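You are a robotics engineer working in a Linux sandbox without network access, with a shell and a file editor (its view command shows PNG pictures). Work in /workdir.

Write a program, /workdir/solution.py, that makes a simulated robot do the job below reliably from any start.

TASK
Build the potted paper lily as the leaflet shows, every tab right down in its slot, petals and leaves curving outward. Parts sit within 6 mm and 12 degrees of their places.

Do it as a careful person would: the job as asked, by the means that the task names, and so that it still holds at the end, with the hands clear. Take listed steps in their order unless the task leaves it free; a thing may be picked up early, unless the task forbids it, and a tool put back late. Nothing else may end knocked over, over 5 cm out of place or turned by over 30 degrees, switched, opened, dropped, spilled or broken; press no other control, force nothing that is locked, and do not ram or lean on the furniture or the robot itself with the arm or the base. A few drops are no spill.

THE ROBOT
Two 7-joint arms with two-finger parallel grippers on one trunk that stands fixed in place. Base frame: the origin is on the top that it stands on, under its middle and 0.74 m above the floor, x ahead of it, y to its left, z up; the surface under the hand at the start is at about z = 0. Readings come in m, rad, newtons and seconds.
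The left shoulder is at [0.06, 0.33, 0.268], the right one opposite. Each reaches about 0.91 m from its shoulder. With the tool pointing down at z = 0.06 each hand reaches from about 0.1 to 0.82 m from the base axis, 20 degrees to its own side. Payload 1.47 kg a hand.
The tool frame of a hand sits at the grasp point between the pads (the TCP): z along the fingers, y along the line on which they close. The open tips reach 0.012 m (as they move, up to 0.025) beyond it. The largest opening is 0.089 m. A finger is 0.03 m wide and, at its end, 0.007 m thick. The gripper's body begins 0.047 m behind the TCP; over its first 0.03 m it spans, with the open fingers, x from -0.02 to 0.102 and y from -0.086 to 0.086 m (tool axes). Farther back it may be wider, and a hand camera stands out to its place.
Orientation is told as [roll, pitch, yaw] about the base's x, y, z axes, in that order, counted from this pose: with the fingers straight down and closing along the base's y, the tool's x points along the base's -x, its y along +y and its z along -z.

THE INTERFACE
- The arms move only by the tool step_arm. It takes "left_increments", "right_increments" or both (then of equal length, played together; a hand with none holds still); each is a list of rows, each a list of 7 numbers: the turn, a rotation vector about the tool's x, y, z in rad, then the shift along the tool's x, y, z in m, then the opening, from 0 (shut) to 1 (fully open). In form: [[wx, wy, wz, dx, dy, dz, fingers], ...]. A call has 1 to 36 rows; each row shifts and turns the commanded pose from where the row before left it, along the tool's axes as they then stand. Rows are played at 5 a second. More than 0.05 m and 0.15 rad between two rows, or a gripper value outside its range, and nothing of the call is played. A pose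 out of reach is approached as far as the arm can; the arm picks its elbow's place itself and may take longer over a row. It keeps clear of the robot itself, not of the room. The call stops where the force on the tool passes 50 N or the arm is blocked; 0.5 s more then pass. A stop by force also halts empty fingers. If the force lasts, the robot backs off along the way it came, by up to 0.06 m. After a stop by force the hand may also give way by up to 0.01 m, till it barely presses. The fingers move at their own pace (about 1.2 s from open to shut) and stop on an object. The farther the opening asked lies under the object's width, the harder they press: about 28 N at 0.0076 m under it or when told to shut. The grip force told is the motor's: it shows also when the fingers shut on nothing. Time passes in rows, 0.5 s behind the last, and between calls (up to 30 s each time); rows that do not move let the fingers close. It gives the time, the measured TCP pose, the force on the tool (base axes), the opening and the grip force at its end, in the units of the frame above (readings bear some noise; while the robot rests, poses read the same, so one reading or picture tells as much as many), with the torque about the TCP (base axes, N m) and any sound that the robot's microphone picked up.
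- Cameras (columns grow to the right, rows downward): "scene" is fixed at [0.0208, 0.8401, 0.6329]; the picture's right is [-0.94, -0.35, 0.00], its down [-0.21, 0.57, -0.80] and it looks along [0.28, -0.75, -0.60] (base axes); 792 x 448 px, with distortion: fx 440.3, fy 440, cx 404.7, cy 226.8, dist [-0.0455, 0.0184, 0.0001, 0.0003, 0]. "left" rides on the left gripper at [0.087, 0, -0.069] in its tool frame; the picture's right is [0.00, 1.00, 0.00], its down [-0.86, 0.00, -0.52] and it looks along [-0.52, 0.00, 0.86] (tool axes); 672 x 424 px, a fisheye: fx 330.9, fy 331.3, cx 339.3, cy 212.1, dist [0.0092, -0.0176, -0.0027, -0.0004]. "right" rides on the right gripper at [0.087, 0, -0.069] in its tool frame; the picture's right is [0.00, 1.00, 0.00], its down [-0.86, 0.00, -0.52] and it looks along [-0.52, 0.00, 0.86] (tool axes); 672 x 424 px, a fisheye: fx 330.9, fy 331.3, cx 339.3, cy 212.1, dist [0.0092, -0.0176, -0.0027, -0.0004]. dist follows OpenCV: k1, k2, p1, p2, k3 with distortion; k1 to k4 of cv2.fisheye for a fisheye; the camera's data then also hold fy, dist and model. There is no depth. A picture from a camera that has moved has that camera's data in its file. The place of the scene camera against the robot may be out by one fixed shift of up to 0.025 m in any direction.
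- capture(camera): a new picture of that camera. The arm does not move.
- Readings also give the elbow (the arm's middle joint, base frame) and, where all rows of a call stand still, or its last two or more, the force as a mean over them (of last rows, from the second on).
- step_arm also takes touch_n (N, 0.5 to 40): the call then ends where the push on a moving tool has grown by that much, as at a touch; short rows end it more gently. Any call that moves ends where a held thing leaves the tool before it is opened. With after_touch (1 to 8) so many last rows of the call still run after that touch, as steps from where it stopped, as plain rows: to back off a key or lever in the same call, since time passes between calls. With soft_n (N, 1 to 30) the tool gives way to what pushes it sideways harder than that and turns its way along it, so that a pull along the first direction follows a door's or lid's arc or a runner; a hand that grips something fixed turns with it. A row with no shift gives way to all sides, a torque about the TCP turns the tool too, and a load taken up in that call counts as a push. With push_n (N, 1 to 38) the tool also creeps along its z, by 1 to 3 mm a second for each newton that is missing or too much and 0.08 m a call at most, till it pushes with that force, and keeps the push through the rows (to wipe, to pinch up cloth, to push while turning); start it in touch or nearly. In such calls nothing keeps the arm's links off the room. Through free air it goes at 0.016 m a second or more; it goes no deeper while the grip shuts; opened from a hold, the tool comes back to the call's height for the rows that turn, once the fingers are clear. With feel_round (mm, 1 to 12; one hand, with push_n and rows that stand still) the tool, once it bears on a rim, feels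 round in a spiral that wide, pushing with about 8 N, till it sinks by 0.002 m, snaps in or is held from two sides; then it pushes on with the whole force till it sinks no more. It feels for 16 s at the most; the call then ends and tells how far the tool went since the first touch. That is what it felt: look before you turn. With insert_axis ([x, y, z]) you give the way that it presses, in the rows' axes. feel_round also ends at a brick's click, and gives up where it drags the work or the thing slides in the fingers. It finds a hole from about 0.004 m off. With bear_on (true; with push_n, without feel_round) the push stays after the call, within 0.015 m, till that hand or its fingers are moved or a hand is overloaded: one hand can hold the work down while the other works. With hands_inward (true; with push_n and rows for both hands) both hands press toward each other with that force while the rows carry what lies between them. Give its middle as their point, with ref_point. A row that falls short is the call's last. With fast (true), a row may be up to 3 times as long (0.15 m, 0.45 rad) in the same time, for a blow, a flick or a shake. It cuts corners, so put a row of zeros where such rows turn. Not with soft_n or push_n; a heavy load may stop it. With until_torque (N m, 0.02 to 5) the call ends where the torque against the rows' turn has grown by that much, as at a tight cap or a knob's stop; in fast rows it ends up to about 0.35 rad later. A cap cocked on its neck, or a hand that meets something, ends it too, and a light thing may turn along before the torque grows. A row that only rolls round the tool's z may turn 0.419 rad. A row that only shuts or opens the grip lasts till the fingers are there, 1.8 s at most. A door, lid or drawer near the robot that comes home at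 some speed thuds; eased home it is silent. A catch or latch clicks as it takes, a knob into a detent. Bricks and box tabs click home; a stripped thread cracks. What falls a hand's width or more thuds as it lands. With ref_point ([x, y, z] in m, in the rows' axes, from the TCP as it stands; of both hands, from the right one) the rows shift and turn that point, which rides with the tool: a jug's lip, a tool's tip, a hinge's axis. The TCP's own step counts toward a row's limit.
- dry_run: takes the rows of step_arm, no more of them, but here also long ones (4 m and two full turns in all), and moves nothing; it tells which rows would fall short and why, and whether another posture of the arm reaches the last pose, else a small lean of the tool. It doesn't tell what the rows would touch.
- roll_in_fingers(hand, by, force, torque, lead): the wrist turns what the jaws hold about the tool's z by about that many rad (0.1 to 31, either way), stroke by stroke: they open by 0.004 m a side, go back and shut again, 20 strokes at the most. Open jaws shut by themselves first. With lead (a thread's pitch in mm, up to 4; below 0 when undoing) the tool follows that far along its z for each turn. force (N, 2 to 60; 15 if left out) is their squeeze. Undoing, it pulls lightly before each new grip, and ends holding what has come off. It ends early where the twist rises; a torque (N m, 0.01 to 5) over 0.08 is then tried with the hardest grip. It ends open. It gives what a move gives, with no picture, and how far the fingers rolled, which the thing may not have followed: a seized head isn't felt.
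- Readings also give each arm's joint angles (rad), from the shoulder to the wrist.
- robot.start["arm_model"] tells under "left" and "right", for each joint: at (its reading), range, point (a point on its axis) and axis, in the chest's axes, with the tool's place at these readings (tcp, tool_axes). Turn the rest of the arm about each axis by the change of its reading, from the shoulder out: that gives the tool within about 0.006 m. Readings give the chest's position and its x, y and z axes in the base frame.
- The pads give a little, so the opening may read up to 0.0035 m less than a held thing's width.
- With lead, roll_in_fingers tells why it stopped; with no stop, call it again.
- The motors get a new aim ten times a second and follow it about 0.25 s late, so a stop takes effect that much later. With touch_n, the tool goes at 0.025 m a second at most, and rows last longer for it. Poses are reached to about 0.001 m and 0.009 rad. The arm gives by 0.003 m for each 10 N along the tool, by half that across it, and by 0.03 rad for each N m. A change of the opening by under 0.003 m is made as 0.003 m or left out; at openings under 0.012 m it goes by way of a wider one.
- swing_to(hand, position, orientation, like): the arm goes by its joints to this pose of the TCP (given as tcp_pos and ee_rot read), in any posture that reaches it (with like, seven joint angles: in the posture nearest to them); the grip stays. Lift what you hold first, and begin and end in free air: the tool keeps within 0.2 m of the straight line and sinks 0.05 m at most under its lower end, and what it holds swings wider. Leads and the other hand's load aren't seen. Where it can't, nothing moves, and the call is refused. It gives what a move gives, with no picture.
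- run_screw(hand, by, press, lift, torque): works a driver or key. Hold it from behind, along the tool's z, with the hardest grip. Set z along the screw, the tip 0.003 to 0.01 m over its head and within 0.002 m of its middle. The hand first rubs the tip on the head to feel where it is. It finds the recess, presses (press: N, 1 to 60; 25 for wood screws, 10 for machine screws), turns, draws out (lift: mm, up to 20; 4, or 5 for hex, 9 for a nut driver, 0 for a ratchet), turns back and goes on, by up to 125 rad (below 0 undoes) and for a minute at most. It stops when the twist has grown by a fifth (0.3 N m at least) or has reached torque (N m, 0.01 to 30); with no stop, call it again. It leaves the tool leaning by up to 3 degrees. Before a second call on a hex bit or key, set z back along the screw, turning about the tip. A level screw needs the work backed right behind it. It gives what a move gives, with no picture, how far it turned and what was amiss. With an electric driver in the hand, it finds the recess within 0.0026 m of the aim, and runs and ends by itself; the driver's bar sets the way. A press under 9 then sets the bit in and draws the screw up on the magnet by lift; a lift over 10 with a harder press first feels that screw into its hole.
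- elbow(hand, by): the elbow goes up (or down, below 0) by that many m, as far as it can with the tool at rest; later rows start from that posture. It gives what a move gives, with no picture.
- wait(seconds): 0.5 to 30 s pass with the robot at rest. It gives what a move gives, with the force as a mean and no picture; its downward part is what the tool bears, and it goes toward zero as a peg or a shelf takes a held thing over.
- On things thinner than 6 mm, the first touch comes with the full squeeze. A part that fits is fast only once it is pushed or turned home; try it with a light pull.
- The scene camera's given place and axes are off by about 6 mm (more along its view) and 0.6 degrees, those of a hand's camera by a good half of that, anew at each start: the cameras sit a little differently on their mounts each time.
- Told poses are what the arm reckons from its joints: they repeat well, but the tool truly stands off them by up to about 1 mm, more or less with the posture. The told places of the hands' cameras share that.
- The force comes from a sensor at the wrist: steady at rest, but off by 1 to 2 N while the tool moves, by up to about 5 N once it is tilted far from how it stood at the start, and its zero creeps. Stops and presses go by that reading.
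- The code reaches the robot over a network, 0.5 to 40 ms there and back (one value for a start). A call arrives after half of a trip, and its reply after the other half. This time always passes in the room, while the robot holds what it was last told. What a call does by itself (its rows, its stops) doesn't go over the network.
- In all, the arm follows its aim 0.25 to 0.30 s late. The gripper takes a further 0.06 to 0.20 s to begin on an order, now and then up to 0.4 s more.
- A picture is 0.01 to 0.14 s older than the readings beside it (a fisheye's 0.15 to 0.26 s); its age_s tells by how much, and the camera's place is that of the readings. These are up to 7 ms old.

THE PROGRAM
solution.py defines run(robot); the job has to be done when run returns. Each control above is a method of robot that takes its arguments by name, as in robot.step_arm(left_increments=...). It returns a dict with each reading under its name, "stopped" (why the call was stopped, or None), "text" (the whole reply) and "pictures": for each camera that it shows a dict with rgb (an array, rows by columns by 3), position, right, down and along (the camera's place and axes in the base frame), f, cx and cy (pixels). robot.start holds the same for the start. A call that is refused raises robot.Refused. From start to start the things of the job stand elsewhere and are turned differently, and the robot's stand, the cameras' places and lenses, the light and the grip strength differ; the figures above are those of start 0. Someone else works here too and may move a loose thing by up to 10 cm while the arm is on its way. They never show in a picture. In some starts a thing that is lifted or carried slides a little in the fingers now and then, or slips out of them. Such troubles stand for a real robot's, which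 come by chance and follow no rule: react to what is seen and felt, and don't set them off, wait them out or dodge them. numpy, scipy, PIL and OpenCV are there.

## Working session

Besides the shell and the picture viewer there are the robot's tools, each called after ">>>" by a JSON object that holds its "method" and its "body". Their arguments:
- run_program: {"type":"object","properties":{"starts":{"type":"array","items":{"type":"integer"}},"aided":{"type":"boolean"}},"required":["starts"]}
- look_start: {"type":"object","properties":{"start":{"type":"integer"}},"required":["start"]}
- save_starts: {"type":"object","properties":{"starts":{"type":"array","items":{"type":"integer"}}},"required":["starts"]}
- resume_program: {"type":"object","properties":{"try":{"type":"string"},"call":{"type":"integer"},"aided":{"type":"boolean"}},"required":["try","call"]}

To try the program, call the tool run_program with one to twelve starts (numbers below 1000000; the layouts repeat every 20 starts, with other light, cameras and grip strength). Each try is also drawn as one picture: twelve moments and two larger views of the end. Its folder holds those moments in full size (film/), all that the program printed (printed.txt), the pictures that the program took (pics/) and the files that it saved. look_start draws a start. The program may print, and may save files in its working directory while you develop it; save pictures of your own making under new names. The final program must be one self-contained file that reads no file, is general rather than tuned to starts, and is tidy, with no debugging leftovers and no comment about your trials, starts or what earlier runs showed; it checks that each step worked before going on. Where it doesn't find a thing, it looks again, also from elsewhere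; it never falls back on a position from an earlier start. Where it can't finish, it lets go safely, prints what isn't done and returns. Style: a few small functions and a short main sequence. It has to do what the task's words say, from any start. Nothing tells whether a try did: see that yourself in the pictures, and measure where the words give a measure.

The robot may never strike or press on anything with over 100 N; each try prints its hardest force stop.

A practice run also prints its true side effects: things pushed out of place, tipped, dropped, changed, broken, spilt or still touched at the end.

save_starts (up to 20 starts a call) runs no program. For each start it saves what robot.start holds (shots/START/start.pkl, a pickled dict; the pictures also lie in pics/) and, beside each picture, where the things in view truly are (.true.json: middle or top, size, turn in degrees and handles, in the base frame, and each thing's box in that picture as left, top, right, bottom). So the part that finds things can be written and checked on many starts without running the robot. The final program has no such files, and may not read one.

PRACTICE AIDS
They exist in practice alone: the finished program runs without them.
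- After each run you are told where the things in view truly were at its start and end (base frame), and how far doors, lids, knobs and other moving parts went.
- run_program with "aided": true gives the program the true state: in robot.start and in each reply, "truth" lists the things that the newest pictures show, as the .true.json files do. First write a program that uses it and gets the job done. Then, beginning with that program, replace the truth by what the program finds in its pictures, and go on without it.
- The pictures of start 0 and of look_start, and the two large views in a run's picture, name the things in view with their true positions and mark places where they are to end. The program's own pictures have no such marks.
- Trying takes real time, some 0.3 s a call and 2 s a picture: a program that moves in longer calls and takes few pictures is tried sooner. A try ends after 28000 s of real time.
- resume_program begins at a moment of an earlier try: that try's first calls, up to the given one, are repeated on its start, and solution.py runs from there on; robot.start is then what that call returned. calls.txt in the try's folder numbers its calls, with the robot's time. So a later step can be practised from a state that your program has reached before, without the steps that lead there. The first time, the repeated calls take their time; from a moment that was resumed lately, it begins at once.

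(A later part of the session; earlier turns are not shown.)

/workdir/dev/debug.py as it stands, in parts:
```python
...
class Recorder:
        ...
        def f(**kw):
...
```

>>> {"method": "run_program", "body": {"starts": [0,1,4,7,9,12,15,16], "aided": true}}

```text
start 0: the program ran to its end; ended at 1555 s after 903 calls; force stops 0; side effects: none; picture: runs/024_start0/film.png
truly, at the start (base frame, m): leaf spray middle [0.41, -0.116, 0.035], turned -90.0 degrees; stamen bunch middle [0.475, 0.177, 0.019], turned 124.0 degrees; lily petal middle [0.178, 0.166, 0.01], turned -7.0 degrees; lily petal middle [0.3, 0.305, 0.048], turned 0.0 degrees; lily petal middle [0.254, 0.471, 0.008], turned -115.0 degrees; lily petal middle [0.198, -0.087, 0.016], turned -7.0 degrees; lily petal middle [0.3, -0.155, 0.048], turned 0.0 degrees; lily petal middle [0.146, -0.2, 0.008], turned -5.0 degrees; lily leaflet middle [0.635, 0.075, 0.133], turned -90.0 degrees; lily pot middle [0.315, 0.075, 0.065], turned -90.0 degrees; lily project board middle [0.36, 0.075, 0.012], turned -90.0 degrees
truly, at the end (base frame, m): leaf spray middle [0.315, -0.003, 0.076], turned -90.0 degrees; stamen bunch middle [0.316, 0.075, 0.157], turned 135.0 degrees; lily petal middle [0.264, 0.046, 0.145], turned -150.0 degrees; lily petal middle [0.366, 0.046, 0.145], turned -30.0 degrees; lily petal middle [0.264, 0.105, 0.145], turned 150.0 degrees; lily petal middle [0.315, 0.134, 0.145], turned 90.0 degrees; lily petal middle [0.366, 0.104, 0.145], turned 30.0 degrees; lily petal middle [0.315, 0.016, 0.145], turned -90.0 degrees
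Trying again: practice: stand the spray
Trying again: practice: dropped the stamen bunch at [0.453 0.145 0.102]
Trying again: practice: dropped the petal at [ 0.429 -0.154  0.165]
Trying again: the petal slipped from the left hand
Trying again: the petal has to be laid where it can be taken better
Trying again: practice: dropped the petal at [0.356 0.439 0.153]
Trying again: the petal slipped from the left hand
Trying again: practice: dropped the petal at [0.426 0.442 0.22 ]
Trying again: the petal slipped from the left hand
Trying again: the right hand cannot get at the petal
The lily is built.
real 1872 calls 903

start 1: the program ran to its end; ended at 1731 s after 965 calls; force stops 0; side effects: none; picture: runs/024_start1/film.png
truly, at the start (base frame, m): leaf spray middle [0.41, -0.316, 0.035], turned -90.0 degrees; stamen bunch middle [0.506, -0.054, 0.017], turned 173.0 degrees; lily petal middle [0.3, 0.035, 0.048], turned 0.0 degrees; lily petal middle [0.3, 0.105, 0.048], turned 0.0 degrees; lily petal middle [0.3, 0.175, 0.048], turned 0.0 degrees; lily petal middle [0.3, -0.285, 0.048], turned 0.0 degrees; lily petal middle [0.3, -0.355, 0.048], turned 0.0 degrees; lily petal middle [0.174, -0.443, 0.008], turned -43.0 degrees; lily pot middle [0.315, -0.125, 0.065], turned -90.0 degrees; lily project board middle [0.36, -0.125, 0.012], turned -90.0 degrees; lily leaflet middle [0.64, -0.144, 0.133], turned -90.0 degrees
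truly, at the end (base frame, m): leaf spray middle [0.315, -0.203, 0.076], turned -90.0 degrees; stamen bunch middle [0.315, -0.125, 0.157], turned 135.0 degrees; lily petal middle [0.366, -0.096, 0.145], turned 30.0 degrees; lily petal middle [0.264, -0.155, 0.145], turned -150.0 degrees; lily petal middle [0.315, -0.181, 0.147], turned -90.0 degrees; lily petal middle [0.366, -0.155, 0.145], turned -30.0 degrees; lily petal middle [0.264, -0.095, 0.145], turned 150.0 degrees; lily petal middle [0.315, -0.066, 0.145], turned 90.0 degrees
Trying again: practice: dropped the leaf spray at [ 0.339 -0.24   0.154]
Trying again: the leaf spray has to be laid where it can be taken better
Trying again: practice: dropped the stamen bunch at [ 0.502 -0.088  0.072]
Trying again: practice: dropped the petal at [ 0.383 -0.477  0.325]
Trying again: practice: dropped the petal at [ 0.349 -0.281  0.24 ]
Trying again: practice: dropped the petal at [ 0.34  -0.296  0.289]
Trying again: the right hand missed the petal
Trying again: the petal has to be laid where it can be taken better
Trying again: the petal has to be laid where it can be taken better
The lily is built.
real 2101 calls 965

start 4: the program ran to its end; ended at 840 s after 523 calls; force stops 0; side effects: none; picture: runs/024_start4/film.png
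truly, at the start (base frame, m): leaf spray middle [0.36, -0.266, 0.035], turned -90.0 degrees; stamen bunch middle [0.367, 0.039, 0.019], turned 26.0 degrees; lily petal middle [0.25, 0.085, 0.048], turned 0.0 degrees; lily petal middle [0.25, 0.155, 0.048], turned 0.0 degrees; lily petal middle [0.091, 0.198, 0.008], turned -6.0 degrees; lily petal middle [0.145, -0.227, 0.017], turned -2.0 degrees; lily petal middle [0.25, -0.305, 0.048], turned 0.0 degrees; lily petal middle [0.255, -0.452, 0.018], turned 80.0 degrees; lily pot middle [0.265, -0.075, 0.065], turned -90.0 degrees; lily project board middle [0.31, -0.075, 0.012], turned -90.0 degrees; lily leaflet middle [0.581, -0.064, 0.133], turned -89.0 degrees
truly, at the end (base frame, m): leaf spray middle [0.441, 0.137, 0.013], turned -55.0 degrees; stamen bunch middle [0.367, 0.039, 0.019], turned 26.0 degrees; lily petal middle [0.25, 0.085, 0.048], turned 0.0 degrees; lily petal middle [0.25, 0.155, 0.048], turned 0.0 degrees; lily petal middle [0.091, 0.198, 0.008], turned -6.0 degrees; lily petal middle [0.145, -0.227, 0.017], turned -2.0 degrees; lily petal middle [0.25, -0.305, 0.048], turned 0.0 degrees; lily petal middle [0.255, -0.452, 0.018], turned 80.0 degrees
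Trying again: practice: stand the spray
Trying again: the left hand cannot get at the leaf spray
Trying again: the left hand cannot get at the leaf spray
Trying again: the leaf spray has to be laid where it can be taken better
Trying again: the leaf spray has to be laid where it can be taken better
Trying again: the left hand missed the leaf spray
Trying again: the leaf spray is not where it should be
Trying again: the leaf spray is not where it should be
Trying again: the leaf spray is not where it should be
Trying again: the leaf spray is not where it should be
Trying again: the leaf spray is not where it should be
Trying again: the leaf spray is not where it should be
Trying again: the leaf spray is not where it should be
Giving up: the left hand missed the leaf spray
Not done: leaf spray, stamen bunch, petal at 0 degrees, petal at 120 degrees, petal at 240 degrees, petal at 60 degrees, petal at 180 degrees, petal at 300 degrees
real 901 calls 523

start 7: the program ran to its end; ended at 2118 s after 1193 calls; force stops 0; side effects: none; picture: runs/024_start7/film.png
truly, at the start (base frame, m): leaf spray middle [0.41, -0.216, 0.035], turned -90.0 degrees; stamen bunch middle [0.493, 0.069, 0.016], turned 10.0 degrees; lily petal middle [0.134, 0.152, 0.008], turned -79.0 degrees; lily petal middle [0.3, 0.205, 0.048], turned 0.0 degrees; lily petal middle [0.3, 0.275, 0.048], turned 0.0 degrees; lily petal middle [0.3, -0.185, 0.048], turned 0.0 degrees; lily petal middle [0.3, -0.255, 0.048], turned 0.0 degrees; lily petal middle [0.186, -0.358, 0.013], turned 4.0 degrees; lily pot middle [0.315, -0.025, 0.065], turned -90.0 degrees; lily project board middle [0.36, -0.025, 0.012], turned -90.0 degrees; lily leaflet middle [0.635, -0.025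, 0.133], turned -90.0 degrees
truly, at the end (base frame, m): leaf spray middle [0.315, -0.103, 0.076], turned -90.0 degrees; stamen bunch middle [0.315, -0.025, 0.157], turned 134.0 degrees; lily petal middle [0.266, 0.003, 0.147], turned 150.0 degrees; lily petal middle [0.366, -0.054, 0.145], turned -30.0 degrees; lily petal middle [0.315, -0.081, 0.147], turned -90.0 degrees; lily petal middle [0.315, 0.034, 0.145], turned 90.0 degrees; lily petal middle [0.366, 0.005, 0.145], turned 30.0 degrees; lily petal middle [0.264, -0.054, 0.145], turned -150.0 degrees
Trying again: practice: stand the spray
Trying again: the leaf spray has to be laid where it can be taken better
Trying again: the leaf spray has to be laid where it can be taken better
Trying again: the left hand missed the leaf spray
Trying again: practice: dropped the stamen bunch at [ 0.406 -0.073  0.155]
Trying again: the left hand cannot get at the stamen bunch
Trying again: the stamen bunch has to be laid where it can be taken better
Trying again: practice: dropped the petal at [ 0.317 -0.135  0.224]
Trying again: practice: dropped the petal at [0.406 0.062 0.284]
Trying again: practice: dropped the petal at [0.43  0.026 0.1  ]
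Trying again: the petal slipped from the left hand
Trying again: the petal is not where it should be
Trying again: the petal has to be laid where it can be taken better
Trying again: the petal has to be laid where it can be taken better
The lily is built.
real 2470 calls 1193

start 9: the program ran to its end; ended at 1601 s after 900 calls; force stops 0; side effects: none; picture: runs/024_start9/film.png
truly, at the start (base frame, m): leaf spray middle [0.36, -0.116, 0.035], turned -90.0 degrees; stamen bunch middle [0.326, 0.295, 0.019], turned -170.0 degrees; lily petal middle [0.25, 0.235, 0.048], turned 0.0 degrees; lily petal middle [0.25, 0.305, 0.048], turned 0.0 degrees; lily petal middle [0.25, 0.375, 0.048], turned 0.0 degrees; lily petal middle [0.25, -0.085, 0.048], turned 0.0 degrees; lily petal middle [0.25, -0.155, 0.048], turned 0.0 degrees; lily petal middle [0.298, -0.327, 0.006], turned -116.0 degrees; lily pot middle [0.265, 0.075, 0.065], turned -90.0 degrees; lily project board middle [0.31, 0.075, 0.012], turned -90.0 degrees; lily leaflet middle [0.59, 0.123, 0.133], turned -89.0 degrees
truly, at the end (base frame, m): leaf spray middle [0.265, -0.003, 0.076], turned -90.0 degrees; stamen bunch middle [0.265, 0.075, 0.157], turned 105.0 degrees; lily petal middle [0.316, 0.105, 0.145], turned 30.0 degrees; lily petal middle [0.265, 0.134, 0.145], turned 90.0 degrees; lily petal middle [0.316, 0.046, 0.145], turned -30.0 degrees; lily petal middle [0.265, 0.017, 0.145], turned -90.0 degrees; lily petal middle [0.214, 0.104, 0.145], turned 150.0 degrees; lily petal middle [0.214, 0.046, 0.145], turned -150.0 degrees
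Trying again: practice: stand the spray
Trying again: the leaf spray has to be laid where it can be taken better
Trying again: the leaf spray has to be laid where it can be taken better
Trying again: practice: dropped the stamen bunch at [0.378 0.243 0.095]
Trying again: practice: dropped the petal at [0.3   0.212 0.167]
Trying again: the petal is not seen clearly enough
Trying again: practice: dropped the petal at [0.325 0.202 0.122]
Trying again: the petal slipped from the right hand
Trying again: practice: dropped the petal at [0.307 0.392 0.223]
Trying again: the right arm stopped (right hand): the held thing left the tool; the commanded pose is now the measured one
Trying again: the petal slipped from the right hand
The lily is built.
real 1873 calls 900

start 12: the program ran to its end; ended at 957 s after 507 calls; force stops 0; side effects: none; picture: runs/024_start12/film.png
truly, at the start (base frame, m): leaf spray middle [0.41, -0.016, 0.035], turned -90.0 degrees; stamen bunch middle [0.371, 0.312, 0.019], turned -36.0 degrees; lily petal middle [0.192, 0.239, 0.014], turned -71.0 degrees; lily petal middle [0.3, 0.405, 0.048], turned 0.0 degrees; lily petal middle [0.109, 0.456, 0.008], turned -78.0 degrees; lily petal middle [0.3, 0.015, 0.048], turned 0.0 degrees; lily petal middle [0.148, -0.017, 0.008], turned -52.0 degrees; lily petal middle [0.3, -0.125, 0.048], turned 0.0 degrees; lily leaflet middle [0.634, 0.192, 0.133], turned -88.0 degrees; lily pot middle [0.315, 0.175, 0.065], turned -90.0 degrees; lily project board middle [0.36, 0.175, 0.012], turned -90.0 degrees
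truly, at the end (base frame, m): leaf spray middle [0.33, 0.088, 0.05], turned 90.0 degrees; stamen bunch middle [0.371, 0.312, 0.019], turned -36.0 degrees; lily petal middle [0.192, 0.239, 0.014], turned -71.0 degrees; lily petal middle [0.3, 0.405, 0.048], turned 0.0 degrees; lily petal middle [0.109, 0.456, 0.008], turned -78.0 degrees; lily petal middle [0.3, 0.015, 0.048], turned 0.0 degrees; lily petal middle [0.148, -0.017, 0.008], turned -52.0 degrees; lily petal middle [0.3, -0.125, 0.048], turned 0.0 degrees
Trying again: practice: dropped the leaf spray at [0.328 0.053 0.199]
Trying again: the left hand cannot get at the leaf spray
Trying again: the left hand cannot get at the leaf spray
Trying again: the left hand cannot get at the leaf spray
Trying again: the right hand cannot get at the leaf spray
Trying again: the left hand cannot get at the leaf spray
Trying again: the left hand cannot get at the leaf spray
Trying again: the left hand cannot get at the leaf spray
Trying again: the right hand cannot get at the leaf spray
Trying again: the left hand cannot get at the leaf spray
Trying again: the right hand cannot get at the leaf spray
Trying again: the left hand cannot get at the leaf spray
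Trying again: the left hand cannot get at the leaf spray
Giving up: the right hand cannot get at the leaf spray
Not done: leaf spray, stamen bunch, petal at 0 degrees, petal at 120 degrees, petal at 240 degrees, petal at 60 degrees, petal at 180 degrees, petal at 300 degrees
real 1042 calls 507

start 15: the program ran to its end; ended at 1236 s after 821 calls; force stops 0; side effects: none; picture: runs/024_start15/film.png
truly, at the start (base frame, m): leaf spray middle [0.36, -0.266, 0.035], turned -90.0 degrees; stamen bunch middle [0.402, 0.058, 0.019], turned 2.0 degrees; lily petal middle [0.25, 0.085, 0.048], turned 0.0 degrees; lily petal middle [0.25, 0.155, 0.048], turned 0.0 degrees; lily petal middle [0.25, 0.225, 0.048], turned 0.0 degrees; lily petal middle [0.25, -0.235, 0.048], turned 0.0 degrees; lily petal middle [0.14, -0.163, 0.014], turned -99.0 degrees; lily petal middle [0.075, -0.46, 0.008], turned -18.0 degrees; lily leaflet middle [0.576, -0.065, 0.133], turned -89.0 degrees; lily pot middle [0.265, -0.075, 0.065], turned -90.0 degrees; lily project board middle [0.31, -0.075, 0.012], turned -90.0 degrees
truly, at the end (base frame, m): leaf spray middle [0.538, 0.215, 0.028], turned 20.0 degrees; stamen bunch middle [0.402, 0.058, 0.019], turned 2.0 degrees; lily petal middle [0.25, 0.085, 0.048], turned 0.0 degrees; lily petal middle [0.25, 0.155, 0.048], turned 0.0 degrees; lily petal middle [0.25, 0.225, 0.048], turned 0.0 degrees; lily petal middle [0.25, -0.235, 0.048], turned 0.0 degrees; lily petal middle [0.14, -0.163, 0.014], turned -99.0 degrees; lily petal middle [0.075, -0.46, 0.008], turned -18.0 degrees
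Trying again: practice: stand the spray
Trying again: the leaf spray has to be laid where it can be taken better
Trying again: no leaf spray is to be seen
Trying again: no leaf spray is to be seen
Trying again: no leaf spray is to be seen
Trying again: no leaf spray is to be seen
Trying again: no leaf spray is to be seen
Trying again: no leaf spray is to be seen
Trying again: no leaf spray is to be seen
Trying again: no leaf spray is to be seen
Trying again: no leaf spray is to be seen
Trying again: no leaf spray is to be seen
Trying again: no leaf spray is to be seen
Giving up: no leaf spray is to be seen
Not done: leaf spray, stamen bunch, petal at 0 degrees, petal at 120 degrees, petal at 240 degrees, petal at 60 degrees, petal at 180 degrees, petal at 300 degrees
real 1187 calls 821

start 16: the program ran to its end; ended at 1434 s after 832 calls; force stops 0; side effects: none; picture: runs/024_start16/film.png
truly, at the start (base frame, m): leaf spray middle [0.41, -0.216, 0.035], turned -90.0 degrees; stamen bunch middle [0.414, -0.141, 0.019], turned -112.0 degrees; lily petal middle [0.3, 0.135, 0.048], turned 0.0 degrees; lily petal middle [0.3, 0.205, 0.048], turned 0.0 degrees; lily petal middle [0.3, 0.275, 0.048], turned 0.0 degrees; lily petal middle [0.3, -0.185, 0.048], turned 0.0 degrees; lily petal middle [0.109, -0.157, 0.008], turned -46.0 degrees; lily petal middle [0.249, -0.423, 0.014], turned -21.0 degrees; lily pot middle [0.315, -0.025, 0.065], turned -90.0 degrees; lily leaflet middle [0.631, -0.008, 0.133], turned -91.0 degrees; lily project board middle [0.36, -0.025, 0.012], turned -90.0 degrees
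truly, at the end (base frame, m): leaf spray middle [0.315, -0.103, 0.076], turned -90.0 degrees; stamen bunch middle [0.315, -0.025, 0.157], turned 150.0 degrees; lily petal middle [0.315, -0.083, 0.145], turned -90.0 degrees; lily petal middle [0.366, -0.054, 0.145], turned -30.0 degrees; lily petal middle [0.266, -0.053, 0.147], turned -150.0 degrees; lily petal middle [0.315, 0.034, 0.145], turned 90.0 degrees; lily petal middle [0.267, 0.004, 0.147], turned 150.0 degrees; lily petal middle [0.366, 0.005, 0.145], turned 30.0 degrees
Trying again: practice: stand the spray
Trying again: the left hand cannot get at the leaf spray
Trying again: the leaf spray has to be laid where it can be taken better
Trying again: the stamen bunch has to be laid where it can be taken better
Trying again: practice: dropped the stamen bunch at [ 0.442 -0.15   0.075]
Trying again: the petal has to be laid where it can be taken better
Trying again: practice: dropped the petal at [ 0.364 -0.162  0.18 ]
Trying again: practice: dropped the petal at [ 0.38  -0.434  0.332]
Trying again: the petal slipped from the right hand
Trying again: practice: dropped the petal at [ 0.249 -0.371  0.251]
Trying again: the petal slipped from the right hand
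The lily is built.
real 1655 calls 832
```

```bash
cd /workdir; for k in 4 12 15; do echo == $k; grep "SETBACK\|chosen leaf\|laid leaf\|FAIL\|   up\|grasped.*leaf\|refit.*leaf" runs/024_start$k/log.txt | cut -c1-160 | head -$([ $k = 4 ] && echo 44 || echo 16) | tail -n +4; done; python3 -c "
import cv2,numpy as np; im=cv2.imread('runs/024_start4/tiles.png'); print(im.shape); import glob; f=sorted(glob.glob('runs/024_start12/pics/*.png')); print(len(f),f[-4:]); a=np.hstack([cv2.resize(cv2.imread(x),(600,378)) for x in (f[-4],f[-3],f[-1])]); cv2.imwrite('/tmp/t.png',np.vstack([im[:600],a]))"
```

```text
== 4
   grasped left leaf spray at [54.  0. 12.] w 0.0725
!! SETBACK practice: stand the spray
   laid leaf spray [0.431 0.2   0.045]
   up at release [-0.355  0.12   0.927]
chosen leaf spray [0.429 0.207 0.038] set right pick left passing
   up [-0.441 -0.227  0.868]
   refit 2 close_in leaf spray [0.81 0.76] [0.82 0.73] [0.81 0.78] truth [ 1.   2.1 -2.7 -0.4] moved [ 3.7  0.3 -3. ] [ 0.5 -1.   0.3] 
!! SETBACK the left hand cannot get at the leaf spray
chosen leaf spray [0.428 0.207 0.038] set right pick left passing
   up [-0.452 -0.218  0.865]
   refit 4 close_in leaf spray [0.76 0.79] [0.8  0.76] [0.78 0.69] truth [ 0.7 -0.7 -0.4  0.7] moved [ 0.4 -0.6 -1.6] [-0.1 -0.5  0.1] 
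   refit 6 close_in leaf spray [0.75 0.72] [0.74 0.72] [0.77 0.72] truth [ 0.8  0.1 -0.8  0.3] moved [ 1.   0.2 -0.3] [ 0.1 -0.3 -0.2] 
!! SETBACK the left hand cannot get at the leaf spray
chosen leaf spray [0.429 0.207 0.036] set right pick left others
   up [-0.438 -0.218  0.872]
   refit 8 close_in leaf spray [0.81 0.63] [0.87 0.65] [0.86 0.6 ] truth [ 1.   0.3 -1.   0.6] moved [ 0.2 -0.3  0.1] [-0.1  0.3  0.2] 
   grasped left leaf spray at [-2.  0.  4.] w 0.0173
!! SETBACK the leaf spray has to be laid where it can be taken better
   laid leaf spray [0.357 0.306 0.055]
   up at release [-0.312 -0.933  0.18 ]
chosen leaf spray [0.331 0.306 0.028] set right pick left others
   up [-0.314 -0.416  0.853]
   refit 10 close_in leaf spray [0.85 0.8 ] [0.86 0.82] [0.85 0.84] truth [ 1.1 -2.8 -1.6 -0.2] moved [ 1.6 -1.4 -0.2] [ 0.5 -0.3  0.4] 
   grasped left leaf spray at [-8.  0.  5.] w 0.0139
!! SETBACK the leaf spray has to be laid where it can be taken better
   laid leaf spray [0.423 0.17  0.072]
   up at release [ 0.524 -0.044  0.851]
chosen leaf spray [0.438 0.139 0.034] set right pick left passing
   up [-0.523  0.012  0.853]
   refit 12 close_in leaf spray [0.5  0.54] [0.48 0.52] [0.47 0.52] truth [ 0.5 -1.5 -0.7  1.5] moved [1.2 0.1 0.2] [0.6 1.  0.7] 
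!! SETBACK the left hand missed the leaf spray
chosen leaf spray [0.438 0.138 0.033] set left pick right passing
   up [-0.537  0.027  0.843]
!! SETBACK the leaf spray is not where it should be
   refit 14 close_in leaf spray [0.45 0.52] [0.46 0.51] [0.45 0.48] truth [ 0.5 -1.5 -0.7  1.5] moved [-0. -0.  0.] [ 0. -0. -0.] FAIL
chosen leaf spray [0.437 0.138 0.035] set right pick left passing
   up [-0.52   0.007  0.854]
!! SETBACK the leaf spray is not where it should be
   refit 16 close_in leaf spray [0.5  0.51] [0.48 0.47] [0.49 0.49] truth [-0.8 -2.6  1.9  0.4] moved [-0.  0. -0.] [-0.  0. -0.] FAIL
chosen leaf spray [0.436 0.138 0.035] set right pick left passing
   up [-0.528  0.021  0.849]
== 12
   grasped left leaf spray at [54.  0. 12.] w 0.0725
!! SETBACK practice: dropped the leaf spray at [0.328 0.053 0.199]
   laid leaf spray [0.328 0.083 0.196]
   up at release [-0.103 -0.     0.995]
chosen leaf spray [0.331 0.096 0.03 ] set right pick left others
   up [ 0.934 -0.005 -0.358]
   refit 2 close_in leaf spray [0.88 0.88] truth [-3.7  1.3  0.1  0.4] moved [ 1.3 -5.5  1.9] [0.  0.6 1.1] 
!! SETBACK the left hand cannot get at the leaf spray
chosen leaf spray [0.329 0.096 0.034] set right pick left others
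   up [ 0.946 -0.02  -0.324]
   refit 4 close_in leaf spray [0.86 0.89] [0.84 0.88] [0.83 0.88] truth [-3.1  1.1  0.7  0.1] moved [-1.2 -1.6  1.6] [ 0.1 -1.2 -0.4] 
!! SETBACK the left hand cannot get at the leaf spray
chosen leaf spray [0.329 0.096 0.03 ] set right pick left others
== 15
   grasped left leaf spray at [54.  0. 12.] w 0.0724
!! SETBACK practice: stand the spray
   laid leaf spray [0.137 0.136 0.054]
   up at release [-0.099 -0.189  0.977]
chosen leaf spray [0.129 0.116 0.027] set right pick left others
   up [-0.404 -0.239  0.883]
   refit 2 close_in leaf spray [0.87 0.71] [0.84 0.76] [0.85 0.77] truth [-0.5 -0.3 -1.5  0.1] moved [-0.1  0.1  1.3] [0.7 1.7 1.5] 
   grasped left leaf spray at [-8.  0.  5.] w 0.014
!! SETBACK the leaf spray has to be laid where it can be taken better
   laid leaf spray [0.413 0.195 0.075]
   up at release [ 0.461 -0.663  0.591]
!! SETBACK no leaf spray is to be seen
!! SETBACK no leaf spray is to be seen
(800, 1800, 3)
102 ['runs/024_start12/pics/539_left.png', 'runs/024_start12/pics/542_left.png', 'runs/024_start12/pics/551_right.png', 'runs/024_start12/pics/557_right.png']
```

View /tmp/t.png

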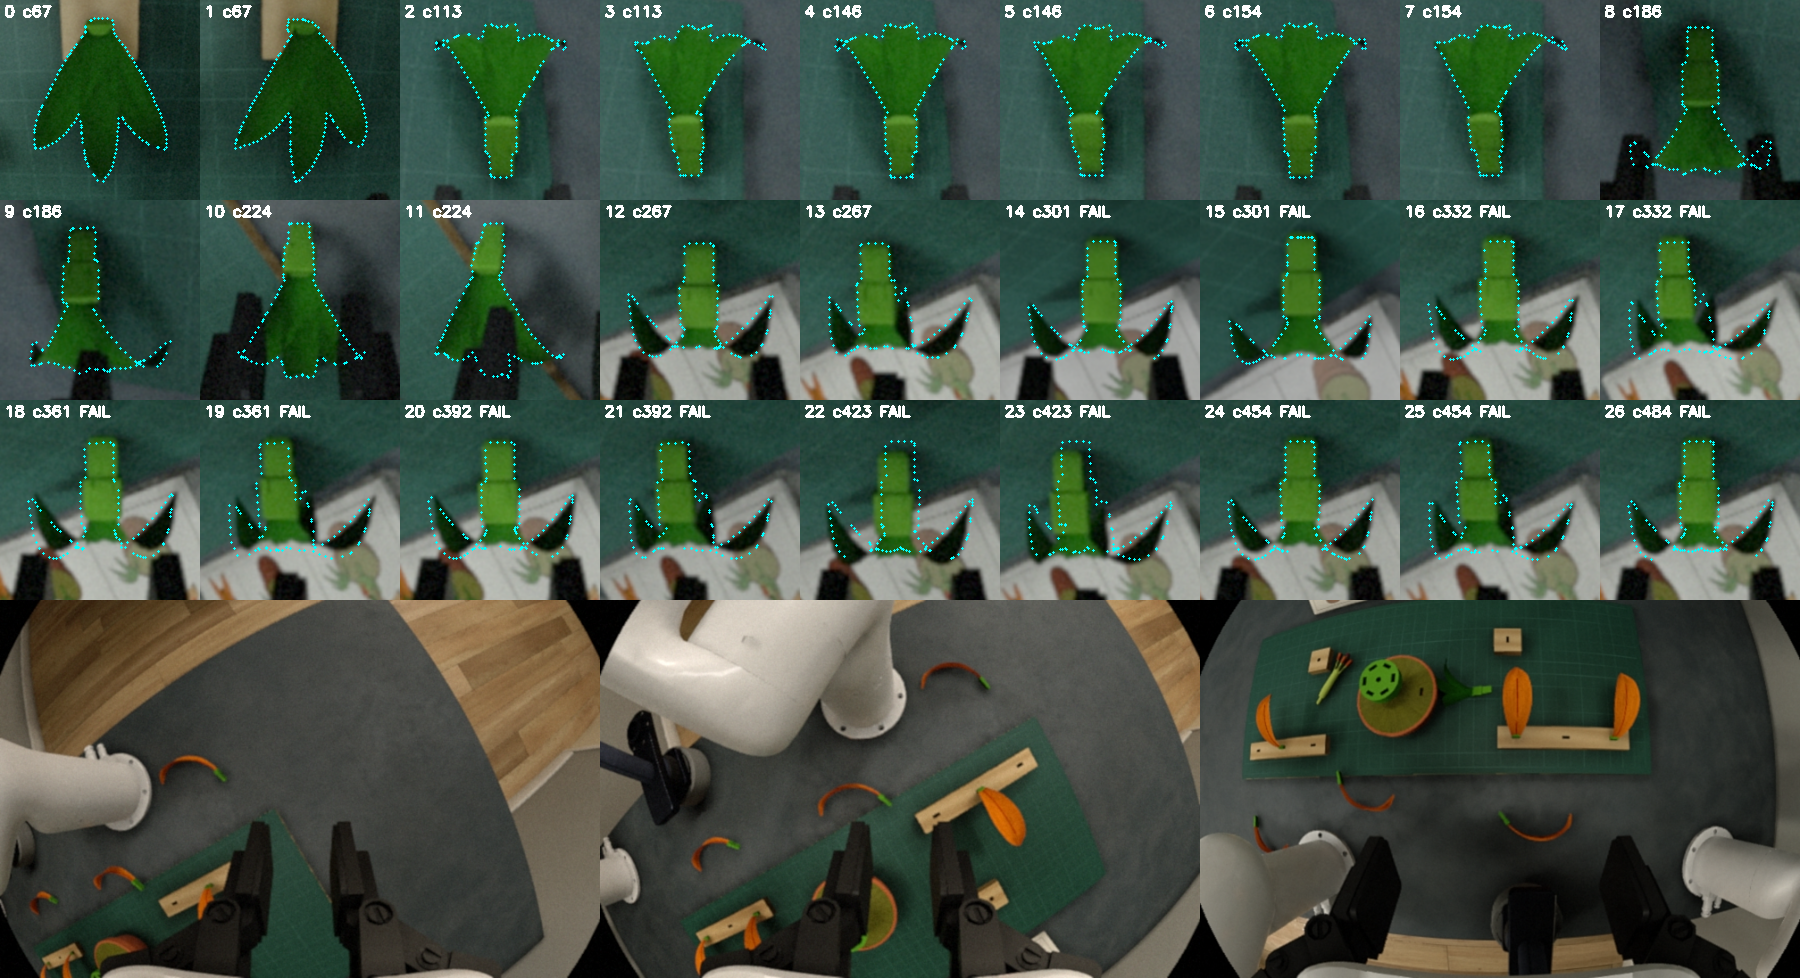

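```bash
cd /workdir && ls && cat dev/build.sh && wc -l src/*.py
```

```text
__pycache__
dev
pics
runs
shots
solution.py
src
start0
view
#!/bin/bash
# build.sh            -> clean solution.py
# build.sh a.py b.py  -> solution.py with dev files appended
cd /workdir
python3 - "$@" <<'P'
import sys,glob
parts=[open(f).read().strip('\n') for f in sorted(glob.glob('src/*.py'))+sys.argv[1:]]
open('solution.py','w').write('\n\n\n'.join(parts)+'\n')
P
python3 -m py_compile solution.py && wc -l solution.py
   98 src/00_head.py
  188 src/10_shapes.py
  248 src/20_vision.py
  116 src/30_arm.py
  355 src/40_motion.py
  252 src/50_survey.py
  361 src/60_task.py
 1618 total
```

```bash
cd /workdir && cat src/00_head.py src/10_shapes.py
```

```text
"""Builds the potted paper lily of the leaflet: leaf spray, stamen bunch, then twice three petals.

Parts are found by fitting their outlines in the hand cameras' pictures. Poses are 4 x 4 matrices
in the base frame. A part's own frame has its origin at the shoulder above its tab, z up the stem
and x toward the side to which it curves.
"""
import contextlib
import functools
import itertools
from dataclasses import dataclass, field, replace

import cv2
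import numpy as np
from scipy.interpolate import CubicSpline
from scipy.optimize import least_squares, linear_sum_assignment
from scipy.spatial import cKDTree
from scipy.spatial.distance import cdist
from scipy.spatial.transform import Rotation

MM = 0.001
HANDS = ("left", "right")
OTHER = {"left": "right", "right": "left"}
inv = np.linalg.inv
rng = np.random.default_rng(0)


class Setback(Exception):
    """A step did not work, and may be tried anew."""


class Refusal(Setback):
    """The robot did not make a move, or not as it was asked to."""


def persist(tries, step, *arguments):
    """Takes a step anew after each setback, and gives what it gives."""
    for _ in range(tries - 1):
        try:
            return step(*arguments)
        except Setback as setback:
            print(f"Trying again: {setback}")
    return step(*arguments)


# ---------------------------------------------------------------- poses

def pose(place=(0, 0, 0), axes=np.eye(3)):
    result = np.eye(4)
    result[:3, :3], result[:3, 3] = axes, place
    return result


def shift(x=0.0, y=0.0, z=0.0):
    return pose((x, y, z))


def turn(axis, degrees):
    return pose(axes=Rotation.from_euler(axis, degrees, degrees=True).as_matrix())


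def twist(six):
    """The pose, or poses, given by a shift and a rotation vector."""
    six = np.asarray(six, float)
    result = np.tile(np.eye(4), six.shape[:-1] + (1, 1))
    result[..., :3, :3], result[..., :3, 3] = Rotation.from_rotvec(six[..., 3:]).as_matrix(), six[..., :3]
    return result


def untwist(frame):
    return np.r_[frame[:3, 3], Rotation.from_matrix(frame[:3, :3]).as_rotvec()]


def apply(frame, points):
    return np.asarray(points) @ frame[:3, :3].T + frame[:3, 3]


def unit(vector):
    return np.asarray(vector) / np.linalg.norm(vector, axis=-1, keepdims=True)


def ramp(value, zero, one):
    return np.clip((value - zero) / (one - zero), 0, 1)


def gap(a, b):
    """The distance and the angle in degrees between two poses."""
    six = untwist(inv(a) @ b)
    return np.linalg.norm(six[:3]), np.degrees(np.linalg.norm(six[3:]))


def heading(frame):
    return np.degrees(np.arctan2(frame[1, 0], frame[0, 0]))


DOWN = turn("y", 180)
CAMERA = shift(0.087, 0, -0.069) @ turn("y", -31.1) @ turn("z", 90)


# ---------------------------------------------------------------- the kit

ORANGE, GREEN, PALE, WOOD, MAT = range(5)


def loft(rings, colour):
    """A closed mesh (vertices, faces, the vertices' colours) over rings of points."""
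    rings = np.array(rings, float)
    size = rings.shape[1]
    ends = rings[[0, -1]].mean(1, keepdims=True).repeat(size, 1)
    vertices = np.concatenate([ends[:1], rings, ends[1:]]).reshape(-1, 3)
    a = np.arange(len(vertices) - size)
    b = a - a % size + (a + 1) % size
    return vertices, np.vstack([np.c_[a, b, b + size], np.c_[a, b + size, a + size]]), np.full(len(vertices), colour)


def block(thickness, width, bottom, top):
    corners = np.array([(1, 1), (-1, 1), (-1, -1), (1, -1)]) * (thickness / 2, width / 2)
    return loft([np.c_[corners, np.full(4, z)] * MM for z in np.linspace(bottom, top, 4)], GREEN)


def rod(heights, radii, colour, frame=np.eye(4), sides=12):
    around = np.arange(sides) * 2 * np.pi / sides
    return loft([apply(frame, np.c_[r * np.cos(around), r * np.sin(around), np.full(sides, z)] * MM)
                 for z, r in zip(heights, radii)], colour)


def blade(length, slopes, widths, cup, colour, frame):
    """A paper blade that arches toward +x; its slopes and half widths are given at even steps."""
    along = np.linspace(0, 1, 28)
    slope, half = (CubicSpline(np.linspace(0, 1, len(v)), v)(along)[:, None] for v in (np.radians(slopes), widths))
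    steps = (slope[1:] + slope[:-1]) / 2
    x, z = (np.vstack([[0], np.cumsum(f(steps), 0)]) * length / len(steps) for f in (np.sin, np.cos))
    across = np.array([-1, -0.5, 0, 0.5, 1, 1, 0.5, 0, -0.5, -1])
    rise = cup * half * across ** 2 + np.repeat([0.2, -0.2], 5)
    rings = np.stack([x - rise * np.cos(slope), half * across, z + rise * np.sin(slope)], -1)
    return loft(apply(frame, rings * MM), colour)


class Shape:
    """A mesh, and points spread evenly over it."""

    def __init__(self, meshes):
        offsets = np.cumsum([0] + [len(mesh[0]) for mesh in meshes])
        self.vertices = np.vstack([mesh[0] for mesh in meshes])
        self.faces = np.vstack([mesh[1] + offset for mesh, offset in zip(meshes, offsets)])
        self.colours = np.concatenate([mesh[2] for mesh in meshes])
        a, b, c = self.vertices[self.faces].swapaxes(0, 1)
        normals = np.cross(b - a, c - a)
        areas = np.cumsum(np.linalg.norm(normals, axis=1))
        picked = np.searchsorted(areas, (np.arange(160) + 0.5) / 160 * areas[-1])
        self.dots, self.normals = ((a + b + c) / 3)[picked], unit(normals[picked])
        self.dot_colours = self.colours[self.faces[picked, 0]]
        self.middle = self.dots.mean(0)
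        cloud = np.vstack([self.vertices, (a + b + c) / 3])
        self.cloud = cloud[np.unique(np.round(cloud / (2.5 * MM)), axis=0, return_index=True)[1]]
        self.tree = cKDTree(self.cloud)


@dataclass(eq=False)
class Grip:
    """A way to hold a part: the tool's pose in the part's frame, and the jaws' openings before and in the hold."""
    frame: np.ndarray
    wide: float
    held: float
    asked: float
    cost: float


def grip(point, axes, depth, wide, held, asked, cost):
    """A grip at a point of the part, with the finger tips reaching so deep beyond it."""
    return Grip(shift(*np.multiply(point, MM)) @ axes @ shift(z=depth * MM - finger_tip(held * MM)),
                wide * MM, held * MM, asked * MM, cost)


def stem_grips(height):
    """Grips on the faces of a flat stem, from its end or from either side; the camera is best on the tab's side."""
    ways = itertools.product(range(-105, 106, 15), (90, -90), (0, -12, 12), (4, 1), (18, 13))
    return [grip((0, 0, height - 0.04 * abs(slant)), turn("z", tip) @ turn("x", slant) @ turn("z", roll), depth,
                 wide, 5, 0, abs(tip) / 30 + (4 - depth) / 4 + (18 - wide) / 20 + 0.5 * (slant * roll > 0))
            for slant, roll, tip, depth, wide in ways]


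def stem_edge_grips():
    """Grips on the edges of the leaf spray's stem, from behind it, from its end or from under the leaves."""
    ways = itertools.product(range(-45, 166, 15), (180, 0), (3, 8), (4, 2))
    return [grip((0, 0, height), turn("y", slant) @ shift(9 * MM * ramp(slant, 105, 165)) @ turn("z", roll), depth,
                 24, 13.3, 5, 1.5 + (4 - depth) / 4)
            for slant, roll, height, depth in ways]


def blade_grips(x, z, slope, side=0, slants=(-120, -105, -90, -75, -60, 60, 75, 90, 105, 120)):
    """Grips on the faces of a blade that is turned to one side: over an edge at a slant of 90, over its tip at 180."""
    ways = itertools.product(slants, (90, -90), (0, -12, 12), (8, 2))
    point, axes = apply(turn("z", side), (x, 0, z)), turn("z", side) @ turn("y", slope)
    return [grip(point, axes @ turn("z", tip) @ turn("x", slant) @ turn("z", roll), depth, 26, 7, 0,
                 2 + abs(tip) / 30 + (8 - depth) / 8 + abs(abs(slant) - 90) / 60)
            for slant, roll, tip, depth in ways]


def leaf_grips():
    """Grips of last resort on the leaf spray's outer leaves, from outside or from their tips."""
    return [replace(grip, cost=grip.cost + 4) for sign in (1, -1)
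            for grip in blade_grips(41, 37, 90, 30 * sign, sign * np.arange(60, 121, 15))
            + blade_grips(56, 33.5, 113, 30 * sign, sign * np.arange(75, 181, 15))]


@dataclass(eq=False)
class Kind:
    """A kind of part. Final grips allow setting it in its seat; the others serve only to move it.

    Held at hover, a pose in the frame of its seat, it lets the hand's camera see the hole.
    A force over rub (N) on its way down means that its tab has met the hole's rim; then it is tried a step aside.
    """
    name: str
    shape: Shape
    colour: int
    turns: list
    hover: np.ndarray
    rub: float
    step: float
    final: list
    others: list

    def passing(self):
        """The grips that leave room for the other hand's final grip."""
        taker = np.vstack([carried(self.final[0].frame @ shift(z=z), hand_spheres(self.final[0].wide)) for z in (-0.03, 0)])
        return [grip for grip in self.others if len(self.turns) == 1
                and sphere_gap(carried(grip.frame, hand_spheres(grip.wide)), taker) > 0.012]


def finger_tip(width):
    """How far the finger tips reach beyond the TCP at this opening."""
    return np.sqrt(0.055 ** 2 - (width / 2 - 0.009) ** 2) - 0.030


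def leaf(length, slopes, side):
    return blade(length, slopes, (4.7, 7.2, 8.45, 8.3, 7, 3.95, 0.6), 0.29, GREEN,
                 shift(0.6 * MM, 0, 15 * MM) @ turn("z", side))


def filament(angle):
    frame = turn("z", angle) @ shift(3.3 * MM, 0, 38.4 * MM) @ turn("y", 14.7)
    return [rod((0, 28.2), (1.2, 1), PALE, frame, 5), rod((28.2, 40.8), (2.35, 2.35), ORANGE, frame, 6)]


def stamen_grips(height, leans, held):
    """Grips across the stamen from all round; rolled by 180 degrees, the camera is on the anthers' side."""
    ways = itertools.product(leans, (180, 0), range(0, 360, 15), (5, 2), (11, 5))
    return [grip((0, 0, height), turn("z", side) @ turn("y", 90 + lean) @ turn("z", roll), depth, held + spare, held,
                 held - 13, abs(lean - leans[0]) / 40 + (180 - roll) / 120 + (5 - depth) / 3 + (11 - spare) / 12)
            for lean, roll, side, depth, spare in ways]


TAB, COLLAR = 14 * MM, 8 * MM
PETAL = Kind("petal", Shape([block(3.6, 9.8, -13.8, 0), block(5, 12, 0, 7.8),
                             blade(109.2, (3.8, 31.1, 56.7, 85.8, 153.2),
                                   (6.4, 8.3, 11.6, 14.5, 17.1, 17.3, 15.1, 9.1, 0.5), 0.24, ORANGE,
                                   shift(0.8 * MM, 0, 7.8 * MM))]), ORANGE, [0],
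             shift(0.035, 0, 0.025) @ turn("y", 6), 0.8, 0.9 * MM,
             [grip((38, 0, 61), turn("y", 180 + lean), 12, wide, 35, 30, lean / 20 + (47 - wide) / 2)
              for wide in (47, 43) for lean in (0, 10)],
             stem_grips(2) + blade_grips(5, 29, 26) + blade_grips(24, 53, 55) + blade_grips(46, 63, 78))
SPRAY = Kind("leaf spray", Shape([block(3.6, 9.8, -14, 0), block(5, 13.3, 0, 16),
                                  leaf(94, (38.9, 58.6, 81.6, 109.1, 117.2), 0),
                                  *(leaf(81.4, (36, 55.9, 81.5, 111.7, 122.4), side) for side in (30.2, -30.2))]),
             GREEN, [0], shift(0.015, 0, 0.035) @ turn("y", 6), 0.55, 0.9 * MM,
             [grip((54, 0, 25), DOWN, 9, 85, 70, 63, 0)], stem_grips(3) + stem_edge_grips() + leaf_grips())
STAMEN = Kind("stamen bunch", Shape([rod((-14.5, -13.8, -12, 0, 0, 7, 19, 34, 47.5, 49.5, 78),
                                         (0.6, 2.1, 2.95, 2.95, 6, 6.75, 6.85, 6.4, 6.4, 2, 1.5), PALE),
                                     *(mesh for angle in range(0, 360, 60) for mesh in filament(angle))]),
              PALE, range(0, 360, 15), shift(z=0.032), 1.3, 2.2 * MM, stamen_grips(28, (15, 0, 30), 13),
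              stamen_grips(4, (0, -20, 20), 13) + stamen_grips(70, (0, -20, 20), 30))


@dataclass(eq=False)
class Seat:
    """A part's place, in the frame of the pot: z up from the table, x toward the slot in the soil."""
    name: str
    kind: Kind
    frame: np.ndarray


HEAD_HEIGHT = 0.121
SEATS = [Seat("leaf spray", SPRAY, shift(0.0375, 0, 0.065)), Seat("stamen bunch", STAMEN, shift(z=HEAD_HEIGHT)),
         *(Seat(f"petal at {angle} degrees", PETAL, turn("z", angle) @ shift(0.0185, 0, HEAD_HEIGHT))
           for angle in (0, 120, 240, 60, 180, 300))]
```

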